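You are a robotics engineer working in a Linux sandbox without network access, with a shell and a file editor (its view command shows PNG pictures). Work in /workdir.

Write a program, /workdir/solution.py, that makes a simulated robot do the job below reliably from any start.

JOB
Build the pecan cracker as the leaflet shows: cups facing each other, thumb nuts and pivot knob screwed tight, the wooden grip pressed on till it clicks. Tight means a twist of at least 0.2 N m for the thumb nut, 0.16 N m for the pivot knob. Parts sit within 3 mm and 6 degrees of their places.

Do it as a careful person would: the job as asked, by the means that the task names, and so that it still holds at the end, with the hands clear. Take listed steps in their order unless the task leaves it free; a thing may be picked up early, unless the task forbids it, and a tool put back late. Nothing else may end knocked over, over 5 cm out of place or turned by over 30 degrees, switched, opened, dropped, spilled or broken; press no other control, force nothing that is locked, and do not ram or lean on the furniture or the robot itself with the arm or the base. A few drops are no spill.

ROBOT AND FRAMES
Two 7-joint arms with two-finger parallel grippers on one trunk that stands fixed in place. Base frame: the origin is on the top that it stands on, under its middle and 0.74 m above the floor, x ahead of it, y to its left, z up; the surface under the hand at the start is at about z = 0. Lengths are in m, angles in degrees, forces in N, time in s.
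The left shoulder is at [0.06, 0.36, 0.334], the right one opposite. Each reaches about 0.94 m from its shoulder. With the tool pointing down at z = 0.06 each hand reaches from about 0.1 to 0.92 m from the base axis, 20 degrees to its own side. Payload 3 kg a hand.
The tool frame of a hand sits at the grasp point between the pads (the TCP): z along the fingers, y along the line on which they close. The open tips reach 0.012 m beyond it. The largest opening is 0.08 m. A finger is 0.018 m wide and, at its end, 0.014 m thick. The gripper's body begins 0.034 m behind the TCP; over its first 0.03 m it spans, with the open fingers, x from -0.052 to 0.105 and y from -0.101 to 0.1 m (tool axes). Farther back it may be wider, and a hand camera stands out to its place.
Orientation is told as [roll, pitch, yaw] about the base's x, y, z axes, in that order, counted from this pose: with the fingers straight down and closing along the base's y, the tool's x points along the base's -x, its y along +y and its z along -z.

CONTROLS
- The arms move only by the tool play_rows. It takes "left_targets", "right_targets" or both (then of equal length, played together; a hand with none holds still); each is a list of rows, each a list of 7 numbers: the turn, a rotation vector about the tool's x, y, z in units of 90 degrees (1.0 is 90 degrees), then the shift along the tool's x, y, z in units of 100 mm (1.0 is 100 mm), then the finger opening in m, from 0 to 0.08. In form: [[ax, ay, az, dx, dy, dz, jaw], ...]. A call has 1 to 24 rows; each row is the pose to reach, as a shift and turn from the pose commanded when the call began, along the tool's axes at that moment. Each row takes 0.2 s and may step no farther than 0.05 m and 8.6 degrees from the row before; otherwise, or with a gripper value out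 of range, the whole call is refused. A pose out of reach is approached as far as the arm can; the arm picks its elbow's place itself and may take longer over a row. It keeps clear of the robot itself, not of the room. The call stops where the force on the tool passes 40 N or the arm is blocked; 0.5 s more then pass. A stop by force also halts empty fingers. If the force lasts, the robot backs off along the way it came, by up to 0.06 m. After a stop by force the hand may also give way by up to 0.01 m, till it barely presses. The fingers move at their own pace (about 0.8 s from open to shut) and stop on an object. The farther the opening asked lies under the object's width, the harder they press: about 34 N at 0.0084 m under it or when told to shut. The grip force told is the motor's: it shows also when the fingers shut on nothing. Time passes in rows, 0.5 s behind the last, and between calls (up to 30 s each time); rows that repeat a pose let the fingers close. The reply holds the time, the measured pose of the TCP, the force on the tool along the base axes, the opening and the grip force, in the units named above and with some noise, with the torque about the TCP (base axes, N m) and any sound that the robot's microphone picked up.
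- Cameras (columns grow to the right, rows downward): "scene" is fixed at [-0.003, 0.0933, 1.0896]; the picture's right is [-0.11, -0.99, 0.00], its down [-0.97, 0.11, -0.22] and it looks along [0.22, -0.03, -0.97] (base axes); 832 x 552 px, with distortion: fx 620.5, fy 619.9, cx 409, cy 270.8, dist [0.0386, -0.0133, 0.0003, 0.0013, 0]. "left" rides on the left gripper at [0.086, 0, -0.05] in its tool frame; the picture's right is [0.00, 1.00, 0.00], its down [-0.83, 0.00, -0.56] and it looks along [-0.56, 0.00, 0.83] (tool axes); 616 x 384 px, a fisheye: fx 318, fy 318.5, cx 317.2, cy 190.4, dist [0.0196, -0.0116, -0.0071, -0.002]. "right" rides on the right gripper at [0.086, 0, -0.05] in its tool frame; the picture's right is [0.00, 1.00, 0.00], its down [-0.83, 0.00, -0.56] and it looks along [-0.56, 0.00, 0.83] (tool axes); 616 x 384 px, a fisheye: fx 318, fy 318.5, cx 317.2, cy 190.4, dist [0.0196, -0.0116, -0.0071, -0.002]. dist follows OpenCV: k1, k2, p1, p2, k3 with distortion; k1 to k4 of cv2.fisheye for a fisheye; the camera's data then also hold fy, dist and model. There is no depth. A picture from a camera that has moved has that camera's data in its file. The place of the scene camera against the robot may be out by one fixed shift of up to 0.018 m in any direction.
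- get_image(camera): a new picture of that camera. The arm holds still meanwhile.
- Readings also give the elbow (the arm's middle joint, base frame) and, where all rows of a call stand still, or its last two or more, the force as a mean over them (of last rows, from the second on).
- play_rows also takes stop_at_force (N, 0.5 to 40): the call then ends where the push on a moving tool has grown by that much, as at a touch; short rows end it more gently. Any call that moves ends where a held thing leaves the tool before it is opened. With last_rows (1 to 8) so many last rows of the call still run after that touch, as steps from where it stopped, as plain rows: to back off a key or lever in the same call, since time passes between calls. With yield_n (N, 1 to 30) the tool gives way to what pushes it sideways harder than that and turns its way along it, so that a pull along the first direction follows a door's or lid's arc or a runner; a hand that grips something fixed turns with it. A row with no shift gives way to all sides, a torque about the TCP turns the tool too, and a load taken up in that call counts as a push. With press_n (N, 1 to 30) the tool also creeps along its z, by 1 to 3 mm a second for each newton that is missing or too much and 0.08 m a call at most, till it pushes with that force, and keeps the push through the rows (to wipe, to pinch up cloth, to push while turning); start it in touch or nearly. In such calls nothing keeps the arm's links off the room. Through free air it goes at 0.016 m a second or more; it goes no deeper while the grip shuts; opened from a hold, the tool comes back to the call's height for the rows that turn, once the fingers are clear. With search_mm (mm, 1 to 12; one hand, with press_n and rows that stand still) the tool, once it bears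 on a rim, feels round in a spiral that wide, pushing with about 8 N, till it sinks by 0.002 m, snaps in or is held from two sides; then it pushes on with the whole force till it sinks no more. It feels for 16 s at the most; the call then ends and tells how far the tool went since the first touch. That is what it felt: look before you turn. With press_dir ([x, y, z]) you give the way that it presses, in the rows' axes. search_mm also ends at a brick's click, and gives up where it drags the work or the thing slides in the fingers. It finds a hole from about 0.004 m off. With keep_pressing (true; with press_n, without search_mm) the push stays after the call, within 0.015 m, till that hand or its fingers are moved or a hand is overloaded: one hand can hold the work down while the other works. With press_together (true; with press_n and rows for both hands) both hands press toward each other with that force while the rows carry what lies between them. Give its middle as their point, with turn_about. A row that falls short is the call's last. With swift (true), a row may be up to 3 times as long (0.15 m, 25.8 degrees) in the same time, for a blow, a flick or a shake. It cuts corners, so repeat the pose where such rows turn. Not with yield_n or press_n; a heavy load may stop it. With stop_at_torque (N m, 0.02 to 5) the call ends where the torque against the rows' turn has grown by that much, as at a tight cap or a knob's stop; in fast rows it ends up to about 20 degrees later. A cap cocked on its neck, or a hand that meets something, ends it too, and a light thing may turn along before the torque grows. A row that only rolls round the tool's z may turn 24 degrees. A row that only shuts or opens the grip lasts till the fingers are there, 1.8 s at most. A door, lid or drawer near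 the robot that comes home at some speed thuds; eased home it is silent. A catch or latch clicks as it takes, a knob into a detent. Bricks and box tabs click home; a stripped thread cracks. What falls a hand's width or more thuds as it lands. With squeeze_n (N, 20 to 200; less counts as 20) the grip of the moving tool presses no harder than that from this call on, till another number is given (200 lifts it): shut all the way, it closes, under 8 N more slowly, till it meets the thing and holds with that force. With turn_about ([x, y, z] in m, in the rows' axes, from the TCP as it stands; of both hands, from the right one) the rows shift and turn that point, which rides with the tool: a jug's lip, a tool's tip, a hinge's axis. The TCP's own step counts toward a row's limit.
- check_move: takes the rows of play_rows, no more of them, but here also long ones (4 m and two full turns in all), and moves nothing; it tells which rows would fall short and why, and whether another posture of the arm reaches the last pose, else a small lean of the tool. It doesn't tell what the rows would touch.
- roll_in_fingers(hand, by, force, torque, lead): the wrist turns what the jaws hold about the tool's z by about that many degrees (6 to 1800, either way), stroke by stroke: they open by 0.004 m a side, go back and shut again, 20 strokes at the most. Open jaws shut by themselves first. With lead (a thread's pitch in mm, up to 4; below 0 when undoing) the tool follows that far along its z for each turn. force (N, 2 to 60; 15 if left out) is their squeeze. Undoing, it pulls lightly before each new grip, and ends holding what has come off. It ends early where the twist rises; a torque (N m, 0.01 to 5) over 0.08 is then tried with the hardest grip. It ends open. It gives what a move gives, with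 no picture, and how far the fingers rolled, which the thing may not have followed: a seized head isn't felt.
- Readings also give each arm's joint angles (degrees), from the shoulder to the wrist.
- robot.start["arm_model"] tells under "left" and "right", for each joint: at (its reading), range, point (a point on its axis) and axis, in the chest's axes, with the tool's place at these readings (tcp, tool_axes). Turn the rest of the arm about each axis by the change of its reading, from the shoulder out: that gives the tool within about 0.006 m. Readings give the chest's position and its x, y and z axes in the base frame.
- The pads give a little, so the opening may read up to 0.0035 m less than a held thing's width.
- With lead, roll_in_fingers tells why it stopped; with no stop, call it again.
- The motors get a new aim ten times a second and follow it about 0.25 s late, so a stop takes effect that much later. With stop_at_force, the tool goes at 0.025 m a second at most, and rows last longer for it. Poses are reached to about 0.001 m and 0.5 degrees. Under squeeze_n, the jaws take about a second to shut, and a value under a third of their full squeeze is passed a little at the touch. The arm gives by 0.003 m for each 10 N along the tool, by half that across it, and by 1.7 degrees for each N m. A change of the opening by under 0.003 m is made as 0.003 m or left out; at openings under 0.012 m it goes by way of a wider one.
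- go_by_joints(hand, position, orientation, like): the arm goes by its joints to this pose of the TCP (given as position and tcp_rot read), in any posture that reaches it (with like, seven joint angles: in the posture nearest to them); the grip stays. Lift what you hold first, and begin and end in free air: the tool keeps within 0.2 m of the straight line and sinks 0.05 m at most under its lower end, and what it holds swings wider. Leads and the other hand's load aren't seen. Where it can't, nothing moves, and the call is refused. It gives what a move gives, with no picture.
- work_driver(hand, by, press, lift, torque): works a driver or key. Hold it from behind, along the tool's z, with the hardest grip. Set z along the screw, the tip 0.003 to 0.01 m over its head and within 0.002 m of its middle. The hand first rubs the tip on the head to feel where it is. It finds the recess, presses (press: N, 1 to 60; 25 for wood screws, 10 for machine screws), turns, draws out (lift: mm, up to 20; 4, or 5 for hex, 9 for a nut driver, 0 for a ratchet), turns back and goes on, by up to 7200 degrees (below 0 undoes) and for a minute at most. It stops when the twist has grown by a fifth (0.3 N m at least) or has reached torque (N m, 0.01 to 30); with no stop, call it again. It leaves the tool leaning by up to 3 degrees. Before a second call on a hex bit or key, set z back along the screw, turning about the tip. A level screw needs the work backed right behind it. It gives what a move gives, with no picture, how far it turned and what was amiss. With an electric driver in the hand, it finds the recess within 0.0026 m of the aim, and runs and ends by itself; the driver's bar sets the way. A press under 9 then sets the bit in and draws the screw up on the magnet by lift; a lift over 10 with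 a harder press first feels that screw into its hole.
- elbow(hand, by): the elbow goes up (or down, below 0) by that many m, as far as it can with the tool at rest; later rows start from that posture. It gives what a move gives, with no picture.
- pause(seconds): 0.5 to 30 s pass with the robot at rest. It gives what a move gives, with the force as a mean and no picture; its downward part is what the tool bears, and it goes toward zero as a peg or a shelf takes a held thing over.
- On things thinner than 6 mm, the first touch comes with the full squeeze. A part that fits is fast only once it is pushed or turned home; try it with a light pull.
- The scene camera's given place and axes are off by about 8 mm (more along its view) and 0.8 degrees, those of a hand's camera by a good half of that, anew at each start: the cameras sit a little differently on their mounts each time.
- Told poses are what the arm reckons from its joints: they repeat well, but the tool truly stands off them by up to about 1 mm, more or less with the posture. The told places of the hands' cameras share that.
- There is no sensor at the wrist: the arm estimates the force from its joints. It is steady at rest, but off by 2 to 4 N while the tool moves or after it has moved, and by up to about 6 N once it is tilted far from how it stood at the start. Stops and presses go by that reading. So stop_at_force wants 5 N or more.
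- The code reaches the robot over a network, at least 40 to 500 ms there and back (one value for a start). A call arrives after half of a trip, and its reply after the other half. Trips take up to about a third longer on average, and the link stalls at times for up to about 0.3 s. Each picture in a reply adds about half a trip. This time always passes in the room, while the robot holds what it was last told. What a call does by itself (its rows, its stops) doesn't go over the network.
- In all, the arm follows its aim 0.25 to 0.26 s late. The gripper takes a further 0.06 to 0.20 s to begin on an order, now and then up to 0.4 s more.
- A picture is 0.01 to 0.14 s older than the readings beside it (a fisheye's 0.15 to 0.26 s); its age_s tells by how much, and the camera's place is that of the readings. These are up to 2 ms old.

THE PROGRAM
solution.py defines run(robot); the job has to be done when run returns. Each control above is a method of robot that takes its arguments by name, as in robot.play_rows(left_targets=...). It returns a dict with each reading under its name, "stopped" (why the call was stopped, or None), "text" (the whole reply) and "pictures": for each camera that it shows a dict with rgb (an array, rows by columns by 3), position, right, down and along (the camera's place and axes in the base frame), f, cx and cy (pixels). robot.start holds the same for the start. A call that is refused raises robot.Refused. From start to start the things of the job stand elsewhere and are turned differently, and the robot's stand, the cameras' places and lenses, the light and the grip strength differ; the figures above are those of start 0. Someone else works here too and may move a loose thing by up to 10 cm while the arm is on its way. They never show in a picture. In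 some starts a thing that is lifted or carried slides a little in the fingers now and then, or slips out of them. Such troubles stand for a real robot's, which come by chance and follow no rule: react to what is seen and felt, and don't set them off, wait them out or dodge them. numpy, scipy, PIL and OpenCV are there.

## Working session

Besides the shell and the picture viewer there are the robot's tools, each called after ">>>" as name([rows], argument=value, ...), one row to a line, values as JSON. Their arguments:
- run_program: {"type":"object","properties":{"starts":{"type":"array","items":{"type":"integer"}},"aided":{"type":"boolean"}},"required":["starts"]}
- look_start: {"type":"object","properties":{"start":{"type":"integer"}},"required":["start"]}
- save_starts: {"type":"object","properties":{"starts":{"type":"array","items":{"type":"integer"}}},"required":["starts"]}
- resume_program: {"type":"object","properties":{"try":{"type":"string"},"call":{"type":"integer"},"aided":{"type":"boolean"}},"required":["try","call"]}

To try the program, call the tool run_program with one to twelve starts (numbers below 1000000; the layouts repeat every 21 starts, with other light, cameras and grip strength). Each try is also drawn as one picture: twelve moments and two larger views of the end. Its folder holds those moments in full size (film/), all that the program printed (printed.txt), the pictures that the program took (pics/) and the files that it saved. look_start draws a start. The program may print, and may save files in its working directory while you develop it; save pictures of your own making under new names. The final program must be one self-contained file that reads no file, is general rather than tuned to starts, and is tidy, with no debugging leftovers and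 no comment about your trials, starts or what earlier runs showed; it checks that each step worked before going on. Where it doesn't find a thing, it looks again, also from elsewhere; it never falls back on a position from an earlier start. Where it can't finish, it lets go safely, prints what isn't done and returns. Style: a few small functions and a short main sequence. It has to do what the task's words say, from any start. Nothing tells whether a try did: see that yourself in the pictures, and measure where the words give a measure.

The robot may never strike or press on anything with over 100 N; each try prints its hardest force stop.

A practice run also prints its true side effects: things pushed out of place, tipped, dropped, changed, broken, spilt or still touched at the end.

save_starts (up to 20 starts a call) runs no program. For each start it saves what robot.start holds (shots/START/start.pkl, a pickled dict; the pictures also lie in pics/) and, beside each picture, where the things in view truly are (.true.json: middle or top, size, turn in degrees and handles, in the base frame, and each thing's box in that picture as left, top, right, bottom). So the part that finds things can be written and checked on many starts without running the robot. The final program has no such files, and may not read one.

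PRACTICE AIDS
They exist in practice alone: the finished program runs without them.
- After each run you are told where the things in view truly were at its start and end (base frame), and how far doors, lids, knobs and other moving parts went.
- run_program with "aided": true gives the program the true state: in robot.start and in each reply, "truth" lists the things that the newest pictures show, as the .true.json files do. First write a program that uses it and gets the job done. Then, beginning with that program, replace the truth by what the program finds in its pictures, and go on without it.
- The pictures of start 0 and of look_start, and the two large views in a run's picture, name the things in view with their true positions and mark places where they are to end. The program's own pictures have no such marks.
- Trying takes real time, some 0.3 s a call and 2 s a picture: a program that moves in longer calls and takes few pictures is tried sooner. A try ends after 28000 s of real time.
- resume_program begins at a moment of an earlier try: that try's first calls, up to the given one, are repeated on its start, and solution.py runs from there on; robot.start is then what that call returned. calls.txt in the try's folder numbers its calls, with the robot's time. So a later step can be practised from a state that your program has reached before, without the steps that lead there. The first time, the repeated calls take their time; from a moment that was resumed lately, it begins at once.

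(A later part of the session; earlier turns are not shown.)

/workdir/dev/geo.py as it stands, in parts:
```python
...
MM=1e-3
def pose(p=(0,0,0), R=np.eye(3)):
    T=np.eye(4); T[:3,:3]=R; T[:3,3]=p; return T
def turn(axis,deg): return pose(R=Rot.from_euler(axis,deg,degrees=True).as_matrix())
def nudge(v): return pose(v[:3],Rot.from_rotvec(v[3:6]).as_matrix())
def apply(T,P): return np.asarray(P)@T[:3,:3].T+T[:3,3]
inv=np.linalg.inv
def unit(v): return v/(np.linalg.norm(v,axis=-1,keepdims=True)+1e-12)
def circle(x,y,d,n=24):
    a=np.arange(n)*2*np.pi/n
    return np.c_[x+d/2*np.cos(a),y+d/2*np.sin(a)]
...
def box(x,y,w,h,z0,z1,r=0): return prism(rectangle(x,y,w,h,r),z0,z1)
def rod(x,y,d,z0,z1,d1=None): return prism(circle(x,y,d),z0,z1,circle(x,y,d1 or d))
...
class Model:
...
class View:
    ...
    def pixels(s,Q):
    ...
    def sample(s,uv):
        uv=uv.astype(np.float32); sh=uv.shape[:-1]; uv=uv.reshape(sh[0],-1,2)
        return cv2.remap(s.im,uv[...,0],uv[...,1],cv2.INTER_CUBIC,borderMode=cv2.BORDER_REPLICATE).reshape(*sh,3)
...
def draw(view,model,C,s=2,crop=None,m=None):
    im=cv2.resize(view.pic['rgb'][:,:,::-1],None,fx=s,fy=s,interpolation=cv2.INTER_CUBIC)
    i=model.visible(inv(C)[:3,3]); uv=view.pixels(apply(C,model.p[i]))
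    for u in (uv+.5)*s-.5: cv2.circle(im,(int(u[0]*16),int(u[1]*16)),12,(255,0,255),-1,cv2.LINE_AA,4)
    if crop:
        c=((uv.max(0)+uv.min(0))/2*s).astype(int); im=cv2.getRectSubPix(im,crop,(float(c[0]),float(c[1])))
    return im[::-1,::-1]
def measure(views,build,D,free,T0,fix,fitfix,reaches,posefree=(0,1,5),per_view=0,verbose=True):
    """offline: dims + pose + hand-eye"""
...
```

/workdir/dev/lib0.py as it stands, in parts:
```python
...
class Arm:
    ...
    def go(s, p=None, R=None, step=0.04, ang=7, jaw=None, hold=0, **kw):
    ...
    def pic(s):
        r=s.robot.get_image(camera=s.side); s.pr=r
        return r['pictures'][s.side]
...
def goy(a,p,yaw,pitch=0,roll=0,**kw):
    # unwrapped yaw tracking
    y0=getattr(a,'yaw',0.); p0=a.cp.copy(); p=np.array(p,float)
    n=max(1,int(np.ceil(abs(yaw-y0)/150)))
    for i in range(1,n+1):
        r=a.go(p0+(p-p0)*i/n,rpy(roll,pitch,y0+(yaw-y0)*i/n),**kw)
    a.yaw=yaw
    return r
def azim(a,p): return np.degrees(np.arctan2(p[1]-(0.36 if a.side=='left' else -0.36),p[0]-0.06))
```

View /workdir/tmp/a.png

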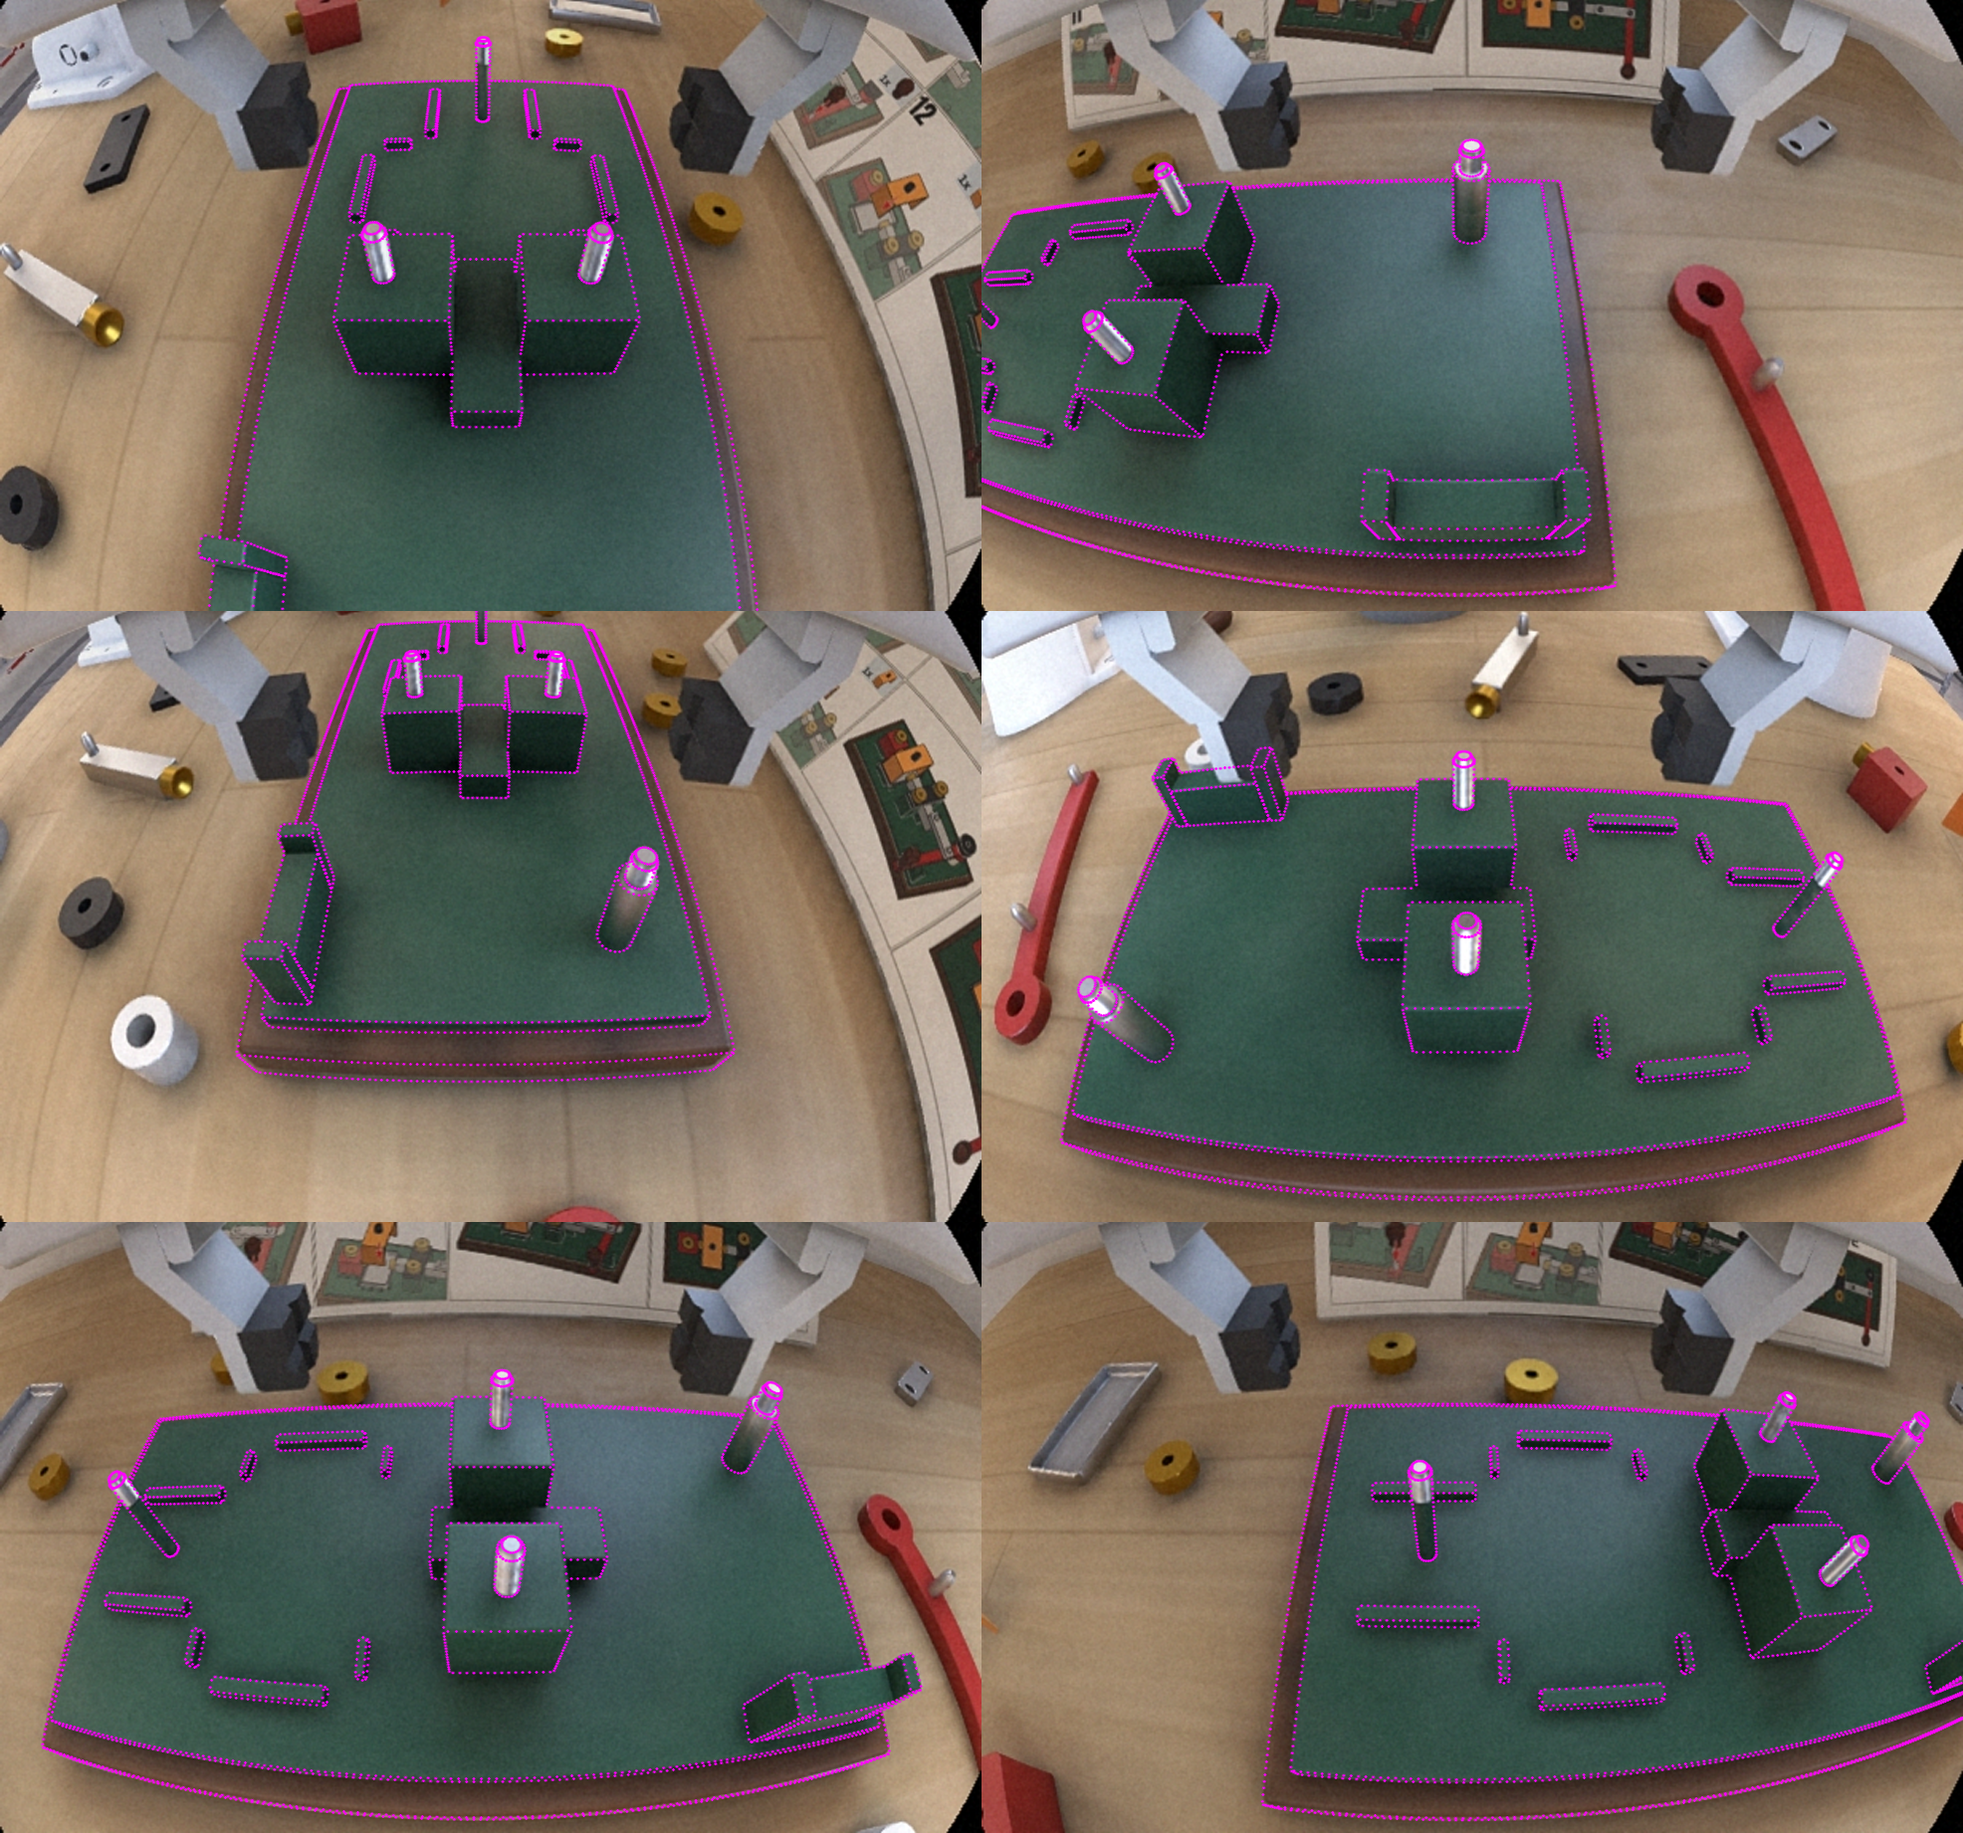

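```bash
cd /workdir; cat > dev/mr.py <<'EOF'
import sys;sys.path.insert(0,'dev')
from geo import *
import pickle
def tube(a,b,d):
    a,b=np.array(a,float),np.array(b,float); z=unit(b-a); x=unit(np.cross(z,[0.1,1,0.03])); y=np.cross(z,x); c=circle(0,0,d)
    return np.stack([(p+c[:,:1]*x+c[:,1:]*y)*MM for p in (a,b)])
S=[rod(0,0,110,0,50),box(-10,0,160,50,90,110),tube((-10,0,110),(-200,0,900),45)]
for s in(-1,1): S+=[box(19,360*s,226,190,0,12),rod(60,360*s,112,12,140)]
M=Model(S,spacing=0.006)
ims=[]
for s in (18,14,1,10,3,13):
    v=View(pickle.load(open(f'shots/{s}/start.pkl','rb'))['pictures']['scene'])
    ims.append(draw(v,M,inv(v.T),1.2)[::-1,::-1])
cv2.imwrite('tmp/a.png',np.vstack([np.hstack(ims[i:i+2]) for i in (0,2,4)]))
EOF
python3 dev/mr.py
```

```text
(no output)
```

View /workdir/tmp/a.png

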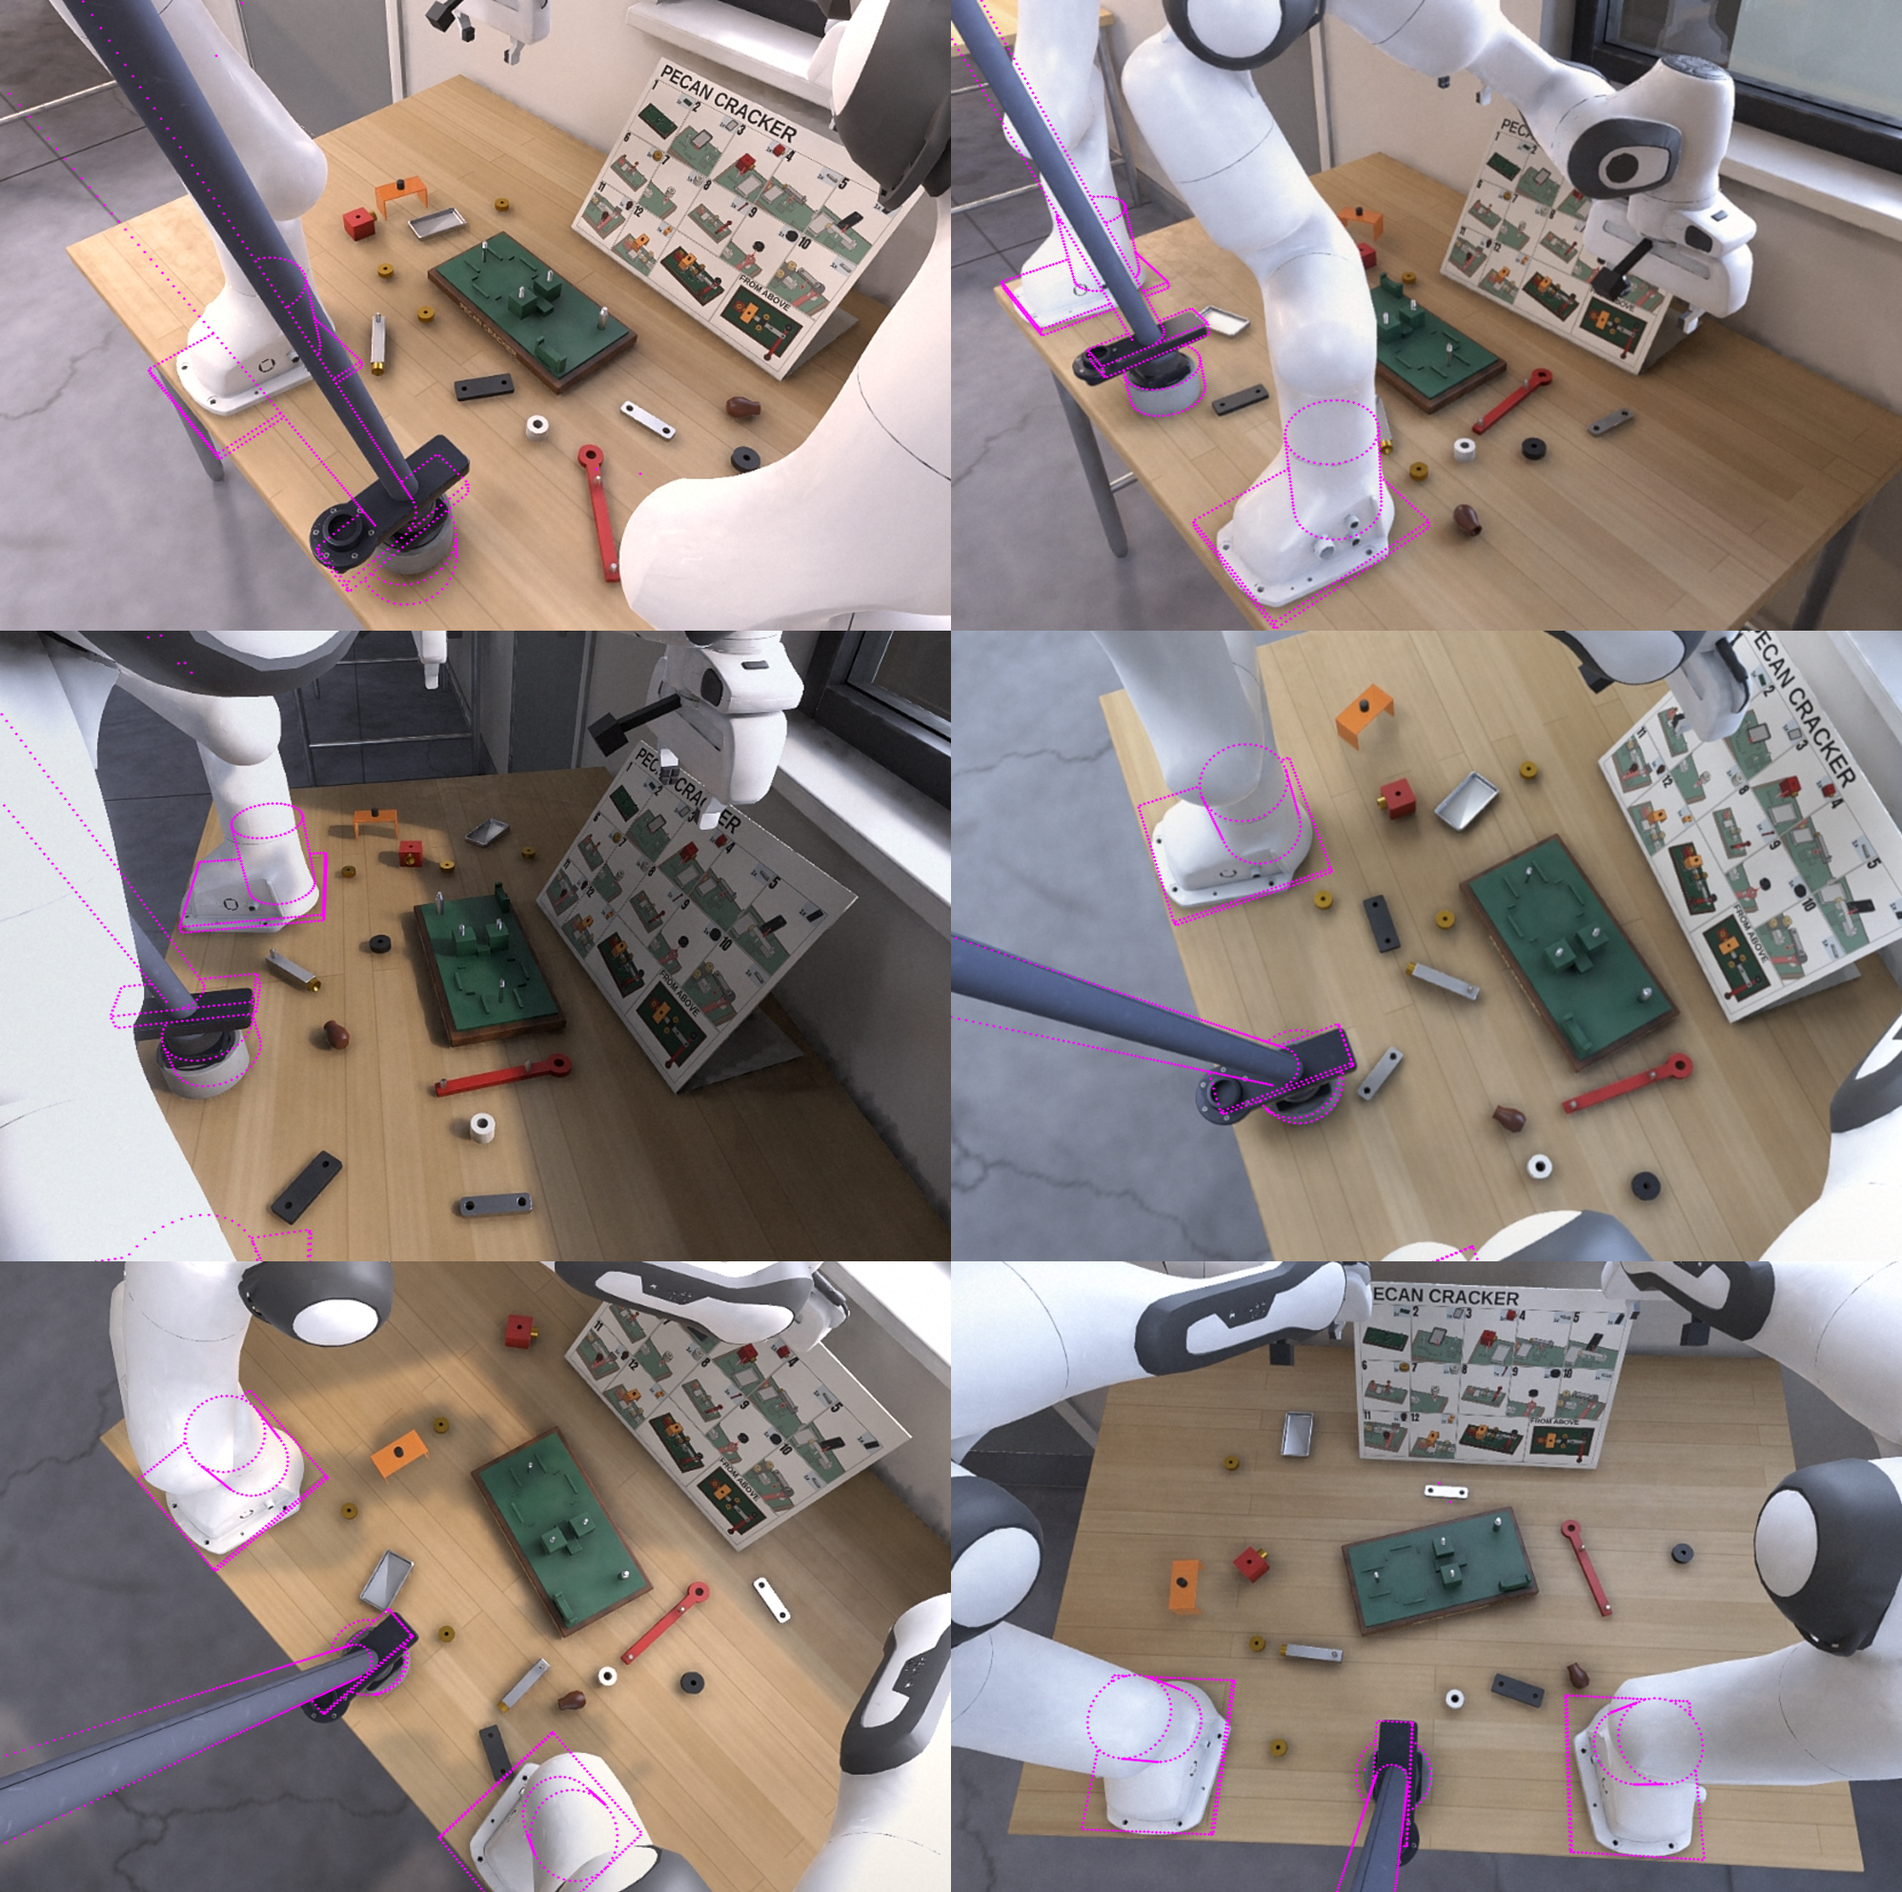

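```bash
cd /workdir; cat > dev/e4.py <<'EOF'
def run(robot):
    L,Rr=Arm(robot,'left'),Arm(robot,'right')
    T=robot.start['truth']
    out=[]
    def shot(a,name):
        p=a.pic(); p['tcp']=a.p.copy(); p['R']=a.R.copy(); p['name']=name; p['side']=a.side; p['q']=a.q.copy()
        p['other']=(L.p.copy(),L.R.copy(),L.w); p['truth']=T; out.append(p)
    for a in (L,Rr): a.go(a.cp+[0,0,0.08])
    L.go([0.42,0.5,0.35]); Rr.go([0.42,-0.5,0.35])
    B=[t for t in T if t['name']=='cracker base'][0]['centre']
    first=B[1]>0.03
    for a in (Rr,L):
      sg=1 if a is Rr else -1
      for yaw in (-60,0,90,180):
        goy(a,(B[0]+0.02,B[1],0.14),sg*yaw,hold=2); shot(a,'base')
      goy(a,(B[0]+0.02,B[1],0.25),0)
      for t in T:
        c=np.array(t['centre'])
        if t['name'] not in ('anvil block','shell guard','keeper plate','lever grip','cracker lever','pivot spacer'): continue
        r=np.hypot(c[0]-0.06,c[1]+sg*0.36)
        if c[1]*sg>0 or r<0.33: continue
        al=azim(a,c)
        z=0.09
        goy(a,(c[0],c[1],0.2),al-sg*90)
        for o in (-90,0,90,180):
            yw=al+sg*o; d=np.array([np.cos(np.radians(yw)),np.sin(np.radians(yw))])*0.0
            goy(a,(c[0]+d[0],c[1]+d[1],z),yw,hold=2); shot(a,t['name'])
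        a.go([c[0],c[1],0.2])
      goy(a,(0.42,-0.5*sg,0.3),0)
    if first:
        goy(Rr,(0.36,-0.13,0.33),90); goy(Rr,(0.36,-0.08,0.33),90,pitch=-45)
        for yw,jaw in ((0,0.08),(-90,0.08),(-90,0.03),(-90,0.0),(-135,0.03),(-180,0.03),(45,0.03)):
            goy(L,(0.36,0.10,0.21),yw,jaw=jaw,hold=6); shot(Rr,'hand'); shot(L,'own')
    pickle.dump(out,open('views.pkl','wb'))
EOF
cat dev/lib0.py dev/e4.py > solution.py
```

```text
(no output)
```

>>> run_program(starts=[7,6], aided=true)

```text
start 7: the program ran to its end; ended at 176 s after 83 calls; force stops 0; side effects: none; picture: runs/008_start7/film.png
truly, at the start (base frame, m): cracker base middle [0.355, 0.05, 0.038], turned -90.0 degrees; shell pan middle [0.221, 0.276, 0.006], turned 135.0 degrees; anvil block middle [0.583, 0.312, 0.016], turned 23.0 degrees; ram bar middle [0.341, -0.256, 0.017], turned 173.0 degrees; keeper plate middle [0.042, -0.121, 0.004], turned 42.0 degrees; pivot spacer middle [0.219, 0.082, 0.01], turned 155.0 degrees; cracker lever middle [0.344, -0.174, 0.013], turned 89.0 degrees; toggle link middle [0.271, -0.398, 0.004], turned -27.0 degrees; shell guard middle [0.458, 0.381, 0.029], turned -104.0 degrees; thumb nut middle [0.333, 0.43, 0.007], turned -36.0 degrees; thumb nut middle [0.166, 0.392, 0.007], turned 158.0 degrees; thumb nut middle [0.414, 0.252, 0.007], turned -10.0 degrees; pivot knob middle [0.188, -0.059, 0.008], turned -63.0 degrees; lever grip middle [0.195, -0.276, 0.014], turned -123.0 degrees; leaflet middle [0.583, -0.04, 0.133], turned -94.0 degrees
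truly, at the end (base frame, m): cracker base middle [0.355, 0.05, 0.038], turned -90.0 degrees; shell pan middle [0.221, 0.276, 0.006], turned 135.0 degrees; anvil block middle [0.583, 0.312, 0.016], turned 23.0 degrees; ram bar middle [0.341, -0.256, 0.017], turned 173.0 degrees; keeper plate middle [0.042, -0.121, 0.004], turned 42.0 degrees; pivot spacer middle [0.219, 0.082, 0.01], turned 155.0 degrees; cracker lever middle [0.344, -0.174, 0.013], turned 89.0 degrees; shell guard middle [0.458, 0.381, 0.029], turned -104.0 degrees; thumb nut middle [0.333, 0.43, 0.007], turned -36.0 degrees; thumb nut middle [0.166, 0.392, 0.007], turned 158.0 degrees; thumb nut middle [0.414, 0.252, 0.007], turned -10.0 degrees; pivot knob middle [0.188, -0.059, 0.008], turned -63.0 degrees; lever grip middle [0.195, -0.276, 0.014], turned -123.0 degrees; leaflet middle [0.583, -0.04, 0.133], turned -94.0 degrees

start 6: the program ran to its end; ended at 136 s after 60 calls; force stops 0; side effects: none; picture: runs/008_start6/film.png
truly, at the start (base frame, m): cracker base middle [0.351, -0.022, 0.038], turned -93.0 degrees; shell pan middle [0.03, 0.213, 0.006], turned 122.0 degrees; anvil block middle [0.257, 0.174, 0.016], turned -19.0 degrees; ram bar middle [0.096, 0.12, 0.017], turned -155.0 degrees; keeper plate middle [0.234, -0.259, 0.004], turned -2.0 degrees; pivot spacer middle [0.489, -0.098, 0.01], turned 132.0 degrees; cracker lever middle [0.378, -0.3, 0.013], turned 93.0 degrees; toggle link middle [0.255, -0.423, 0.004], turned 173.0 degrees; shell guard middle [0.495, 0.299, 0.029], turned 134.0 degrees; thumb nut middle [0.414, 0.175, 0.007], turned 1.0 degrees; thumb nut middle [0.347, 0.182, 0.007], turned 88.0 degrees; thumb nut middle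 [0.368, 0.318, 0.007], turned 125.0 degrees; pivot knob middle [0.101, -0.079, 0.008], turned 120.0 degrees; lever grip middle [0.454, -0.405, 0.014], turned -62.0 degrees; leaflet middle [0.639, 0.022, 0.133], turned -86.0 degrees
truly, at the end (base frame, m): cracker base middle [0.351, -0.022, 0.038], turned -93.0 degrees; shell pan middle [0.03, 0.213, 0.006], turned 122.0 degrees; anvil block middle [0.257, 0.174, 0.016], turned -19.0 degrees; ram bar middle [0.096, 0.12, 0.017], turned -155.0 degrees; keeper plate middle [0.234, -0.259, 0.004], turned -2.0 degrees; pivot spacer middle [0.489, -0.098, 0.01], turned 132.0 degrees; cracker lever middle [0.378, -0.3, 0.013], turned 93.0 degrees; toggle link middle [0.255, -0.423, 0.004], turned 173.0 degrees; shell guard middle [0.495, 0.299, 0.029], turned 134.0 degrees; thumb nut middle [0.414, 0.175, 0.007], turned 1.0 degrees; thumb nut middle [0.347, 0.182, 0.007], turned 88.0 degrees; thumb nut middle [0.368, 0.318, 0.007], turned 125.0 degrees; pivot knob middle [0.101, -0.079, 0.008], turned 120.0 degrees; lever grip middle [0.454, -0.405, 0.014], turned -62.0 degrees
```

```bash
cd /workdir; python3 -c "
import cv2,numpy as np
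import pickle
P=pickle.load(open('runs/008_start7/views.pkl','rb'))
Q=pickle.load(open('runs/008_start6/views.pkl','rb'))
print([(i,p['name']) for i,p in enumerate(P)]);print([(i,p['name']) for i,p in enumerate(Q)])
f=lambda p:p['rgb'][::-1,::-1,::-1]
H=[f(p) for p in P if p['name']=='hand']; O=[f(p) for p in P if p['name']=='own']
c=lambda L,n:[f(p) for p in L if p['name']==n]
cv2.imwrite('tmp/a.png',np.vstack([np.hstack(H[:3]),np.hstack(H[3:6]),np.hstack([H[6],O[2],O[3]])]))
z=lambda i:cv2.resize(i[90:300,170:430],None,fx=1.9,fy=1.9,interpolation=cv2.INTER_CUBIC)
cv2.imwrite('tmp/b.png',np.vstack([np.hstack([z(i) for i in r]) for r in (c(P,'anvil block'),c(P,'shell guard'),c(Q,'lever grip'))]))
"
```

```text
[(0, 'base'), (1, 'base'), (2, 'base'), (3, 'base'), (4, 'cracker lever'), (5, 'cracker lever'), (6, 'cracker lever'), (7, 'cracker lever'), (8, 'base'), (9, 'base'), (10, 'base'), (11, 'base'), (12, 'anvil block'), (13, 'anvil block'), (14, 'anvil block'), (15, 'anvil block'), (16, 'shell guard'), (17, 'shell guard'), (18, 'shell guard'), (19, 'shell guard'), (20, 'hand'), (21, 'own'), (22, 'hand'), (23, 'own'), (24, 'hand'), (25, 'own'), (26, 'hand'), (27, 'own'), (28, 'hand'), (29, 'own'), (30, 'hand'), (31, 'own'), (32, 'hand'), (33, 'own')]
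[(0, 'base'), (1, 'base'), (2, 'base'), (3, 'base'), (4, 'pivot spacer'), (5, 'pivot spacer'), (6, 'pivot spacer'), (7, 'pivot spacer'), (8, 'lever grip'), (9, 'lever grip'), (10, 'lever grip'), (11, 'lever grip'), (12, 'base'), (13, 'base'), (14, 'base'), (15, 'base'), (16, 'shell guard'), (17, 'shell guard'), (18, 'shell guard'), (19, 'shell guard')]
```

View /workdir/tmp/a.png

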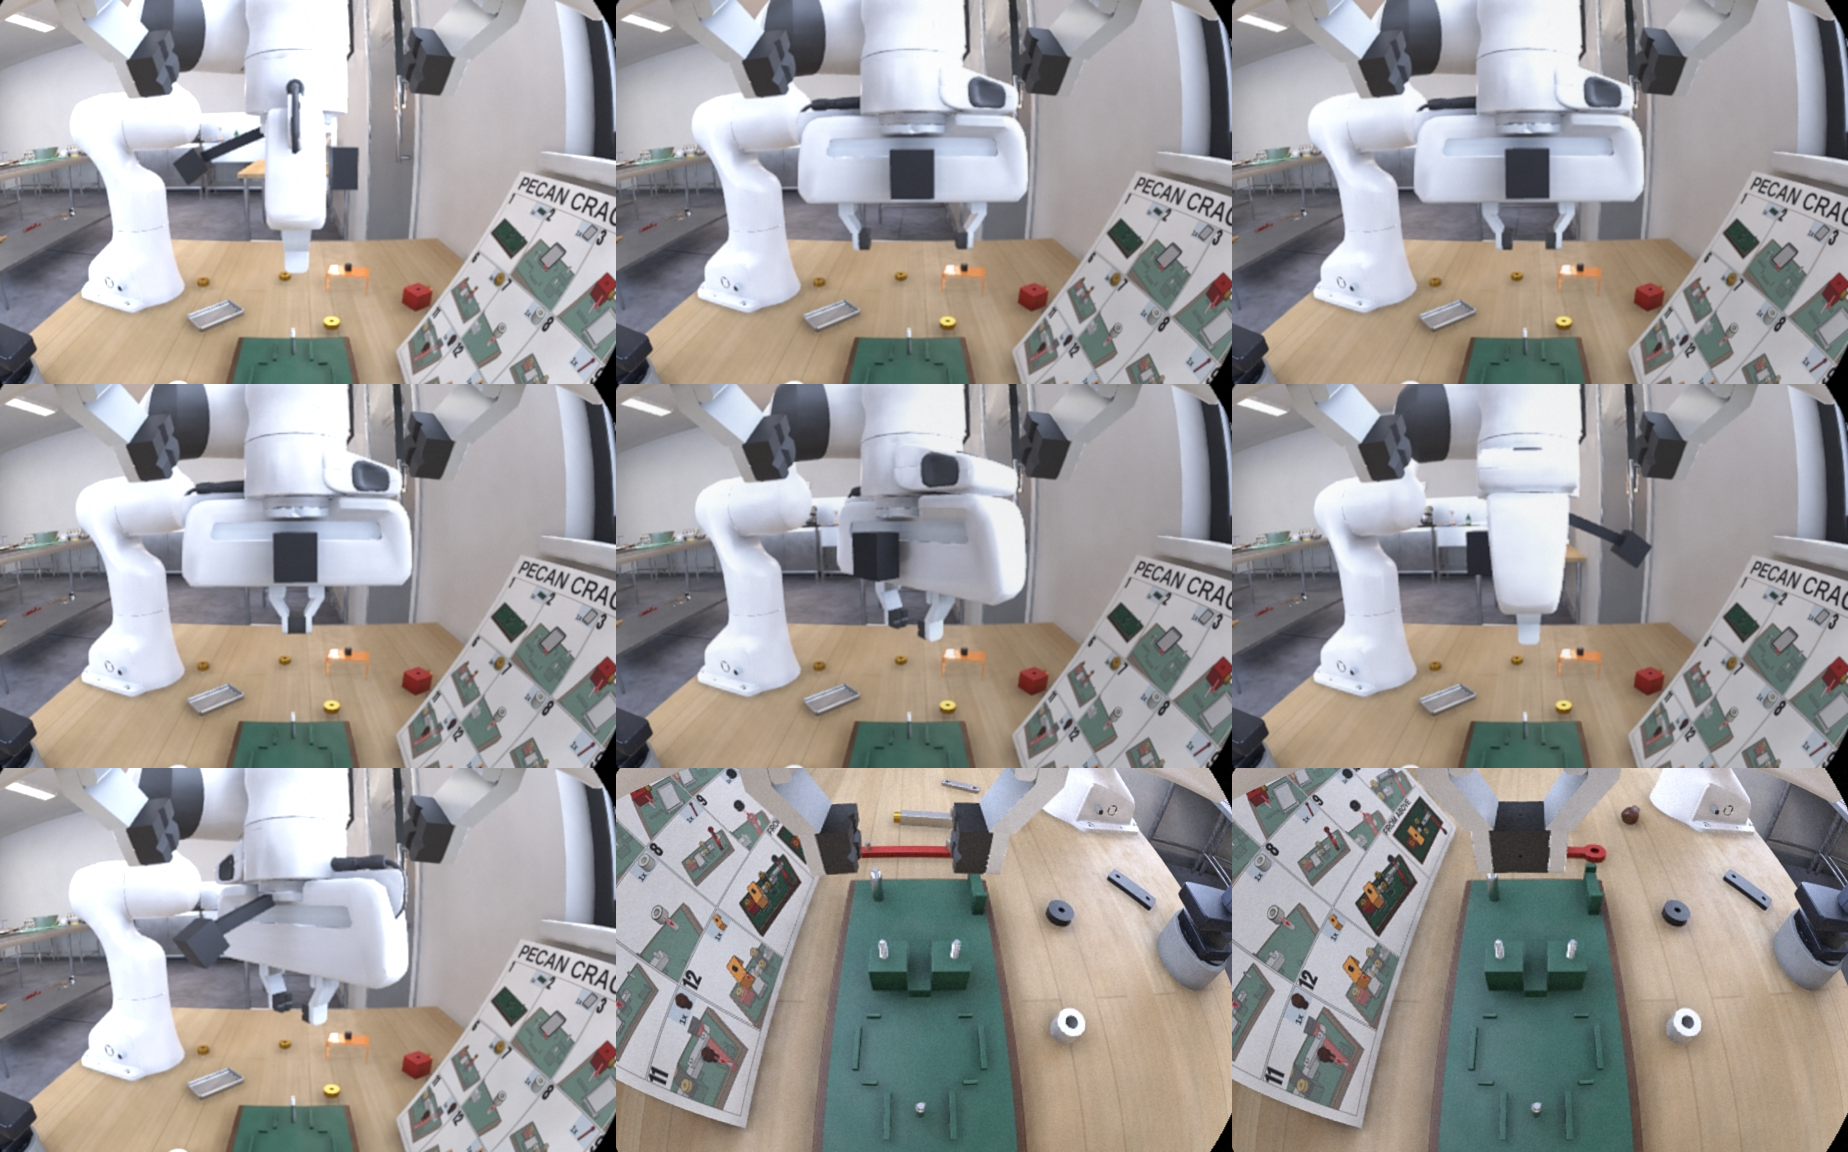

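View /workdir/tmp/b.png

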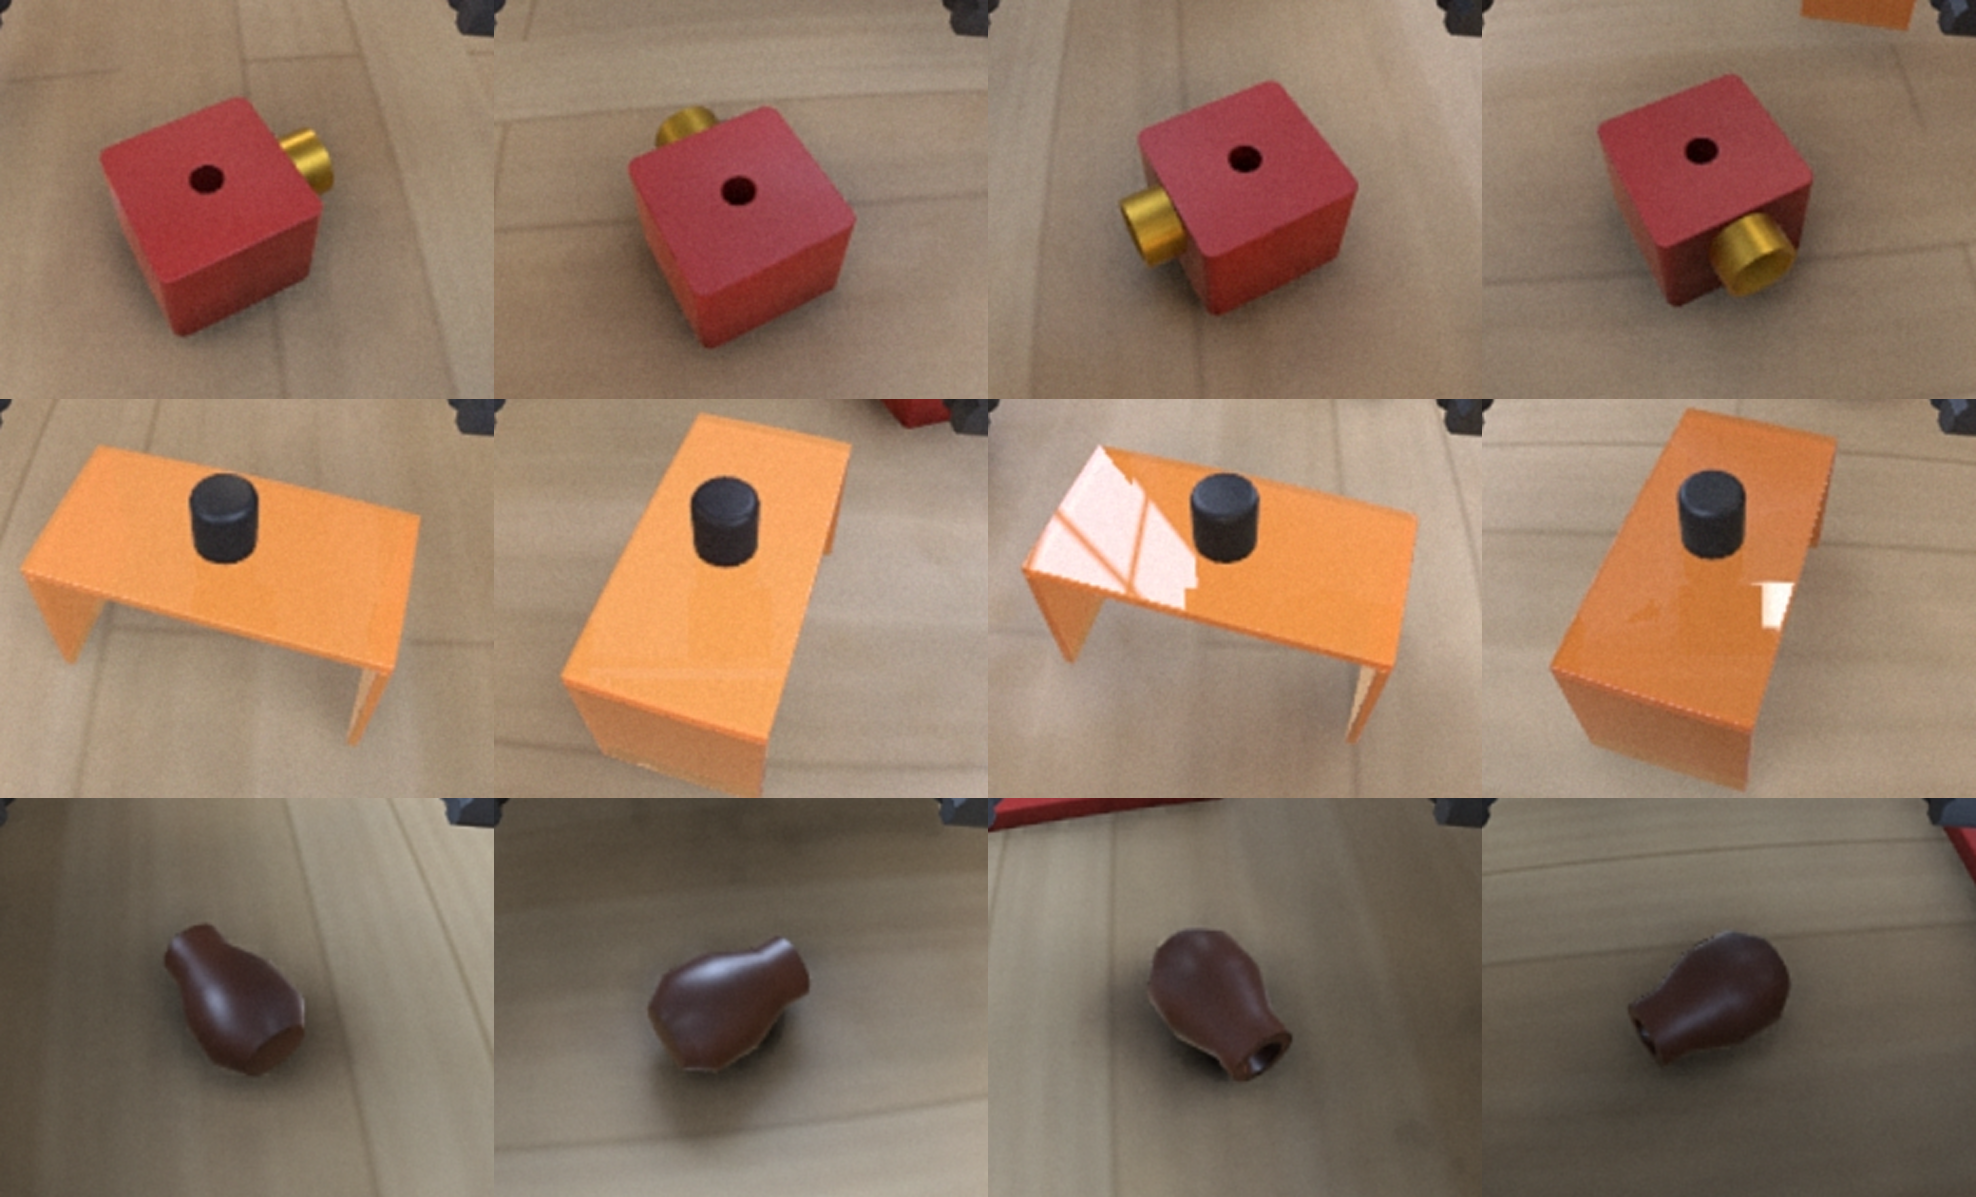

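```bash
cd /workdir; export OPENBLAS_NUM_THREADS=1; cat > dev/mp2.py <<'EOF'
import sys;sys.path.insert(0,'dev')
from geo import *
from mb2 import base
import pickle
np.set_printoptions(linewidth=200,suppress=True)
DB=pickle.load(open('tmp/b1.pkl','rb'))[0]
for k in 'bz pz bedz blz sz rz rz2 rz3 ez restz az psz ptz'.split(): DB[k]-=0.1
def cal(P,T):
    V=[View(p) for p in P]; G=[View(p) for p in P]
    for g in G:
        m=cv2.GaussianBlur(((g.im[...,1]-g.im[...,0])>5).astype(np.float32),(0,0),1)*100; g.im=np.dstack([m]*3)
    top=lambda D:([box(0,0,280,140,21,26)],[])
    _,T,fix,_=measure(G,top,{},[],T,np.zeros(6),True,[24,20,12,12,8,5,3],verbose=False)
    _,T,fix,_=measure(V,base,DB,[],T,fix,True,[5,4,3,2,2],per_view=0.0002)
    return fix
def tp(P,n):
    t=[t for t in P[0]['truth'] if t['name']==n][0]; return pose((*t['centre'][:2],0))@turn('z',t['yaw'])
if __name__=='__main__':
    F={}
    for r in (7,6):
        P=pickle.load(open(f'runs/008_start{r}/views.pkl','rb'))
        for s in('left','right'):
            F[r,s]=cal([p for p in P if p['name']=='base' and p['side']==s],tp(P,'cracker base'))
    P=pickle.load(open('runs/007_start0/views.pkl','rb'))
    F[0,'right']=cal(P[:16],pose((.355,.05,0))@turn('z',-90))
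    F[0,'left']=cal(P[52:],pose((.353,.056,0))@turn('z',-92))
    pickle.dump(F,open('tmp/fix.pkl','wb'))
    P=pickle.load(open(f'runs/008_start7/views.pkl','rb'))
    ims=[]
    for i,ex in((22,(0,1,0)),(20,(1,0,0)),(26,(0,1,0)),(30,(1,0,0))):
        v=View(P[i],nudge(F[7,'right'])); T=pose(*P[i]['other'][:2])
        g=np.stack(np.meshgrid(np.arange(-500,500),np.arange(-600,100)),-1)*0.00025
        Q=g[...,:1]*np.array(ex)+g[...,1:]*np.array((0,0,1))
        im=v.sample(v.pixels(apply(inv(v.T)@T,Q))).clip(0,255).astype(np.uint8)[:,:,::-1].copy()
        for k in range(-15,15):
            c=(0,0,255) if k%5==0 else (0,160,0)
            cv2.line(im,(500+40*k,0),(500+40*k,700),c,1); cv2.line(im,(0,600+40*k),(1000,600+40*k),c,1)
        ims.append(im)
    cv2.imwrite('tmp/a.png',np.vstack([np.hstack(ims[:2]),np.hstack(ims[2:])]))
EOF
time python3 dev/mp2.py | grep rms
```

```text
rms 0.257 inl 0.86 pose [-0.1  -0.19  0.  ] [ 0.    0.   -0.06] fix [-2.67  3.13  0.26] [0.004 0.001 0.03 ]
rms 0.248 inl 0.84 pose [-0.09 -0.21  0.  ] [0.   0.   0.01] fix [-2.85 -1.49 -0.1 ] [0.296 0.075 0.024]
rms 0.265 inl 0.8 pose [-0.06  0.07  0.  ] [ 0.    0.   -0.19] fix [-0.66 -1.02 13.98] [-0.399 -0.116 -0.022]
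rms 0.269 inl 0.81 pose [-0.07  0.05  0.  ] [ 0.    0.   -0.05] fix [-3.5   0.92 -3.15] [-0.033  0.008 -0.001]
rms 0.272 inl 0.84 pose [-0.5   0.07  0.  ] [ 0.    0.   -0.07] fix [ 4.35  1.21 -2.87] [-0.294  0.087 -0.02 ]
rms 0.238 inl 0.87 pose [-0.25  0.08  0.  ] [ 0.    0.   -0.04] fix [ 1.77 -1.76  4.3 ] [-0.468 -0.197  1.287]
real	0m8.090s
user	0m7.703s
sys	0m0.321s
```

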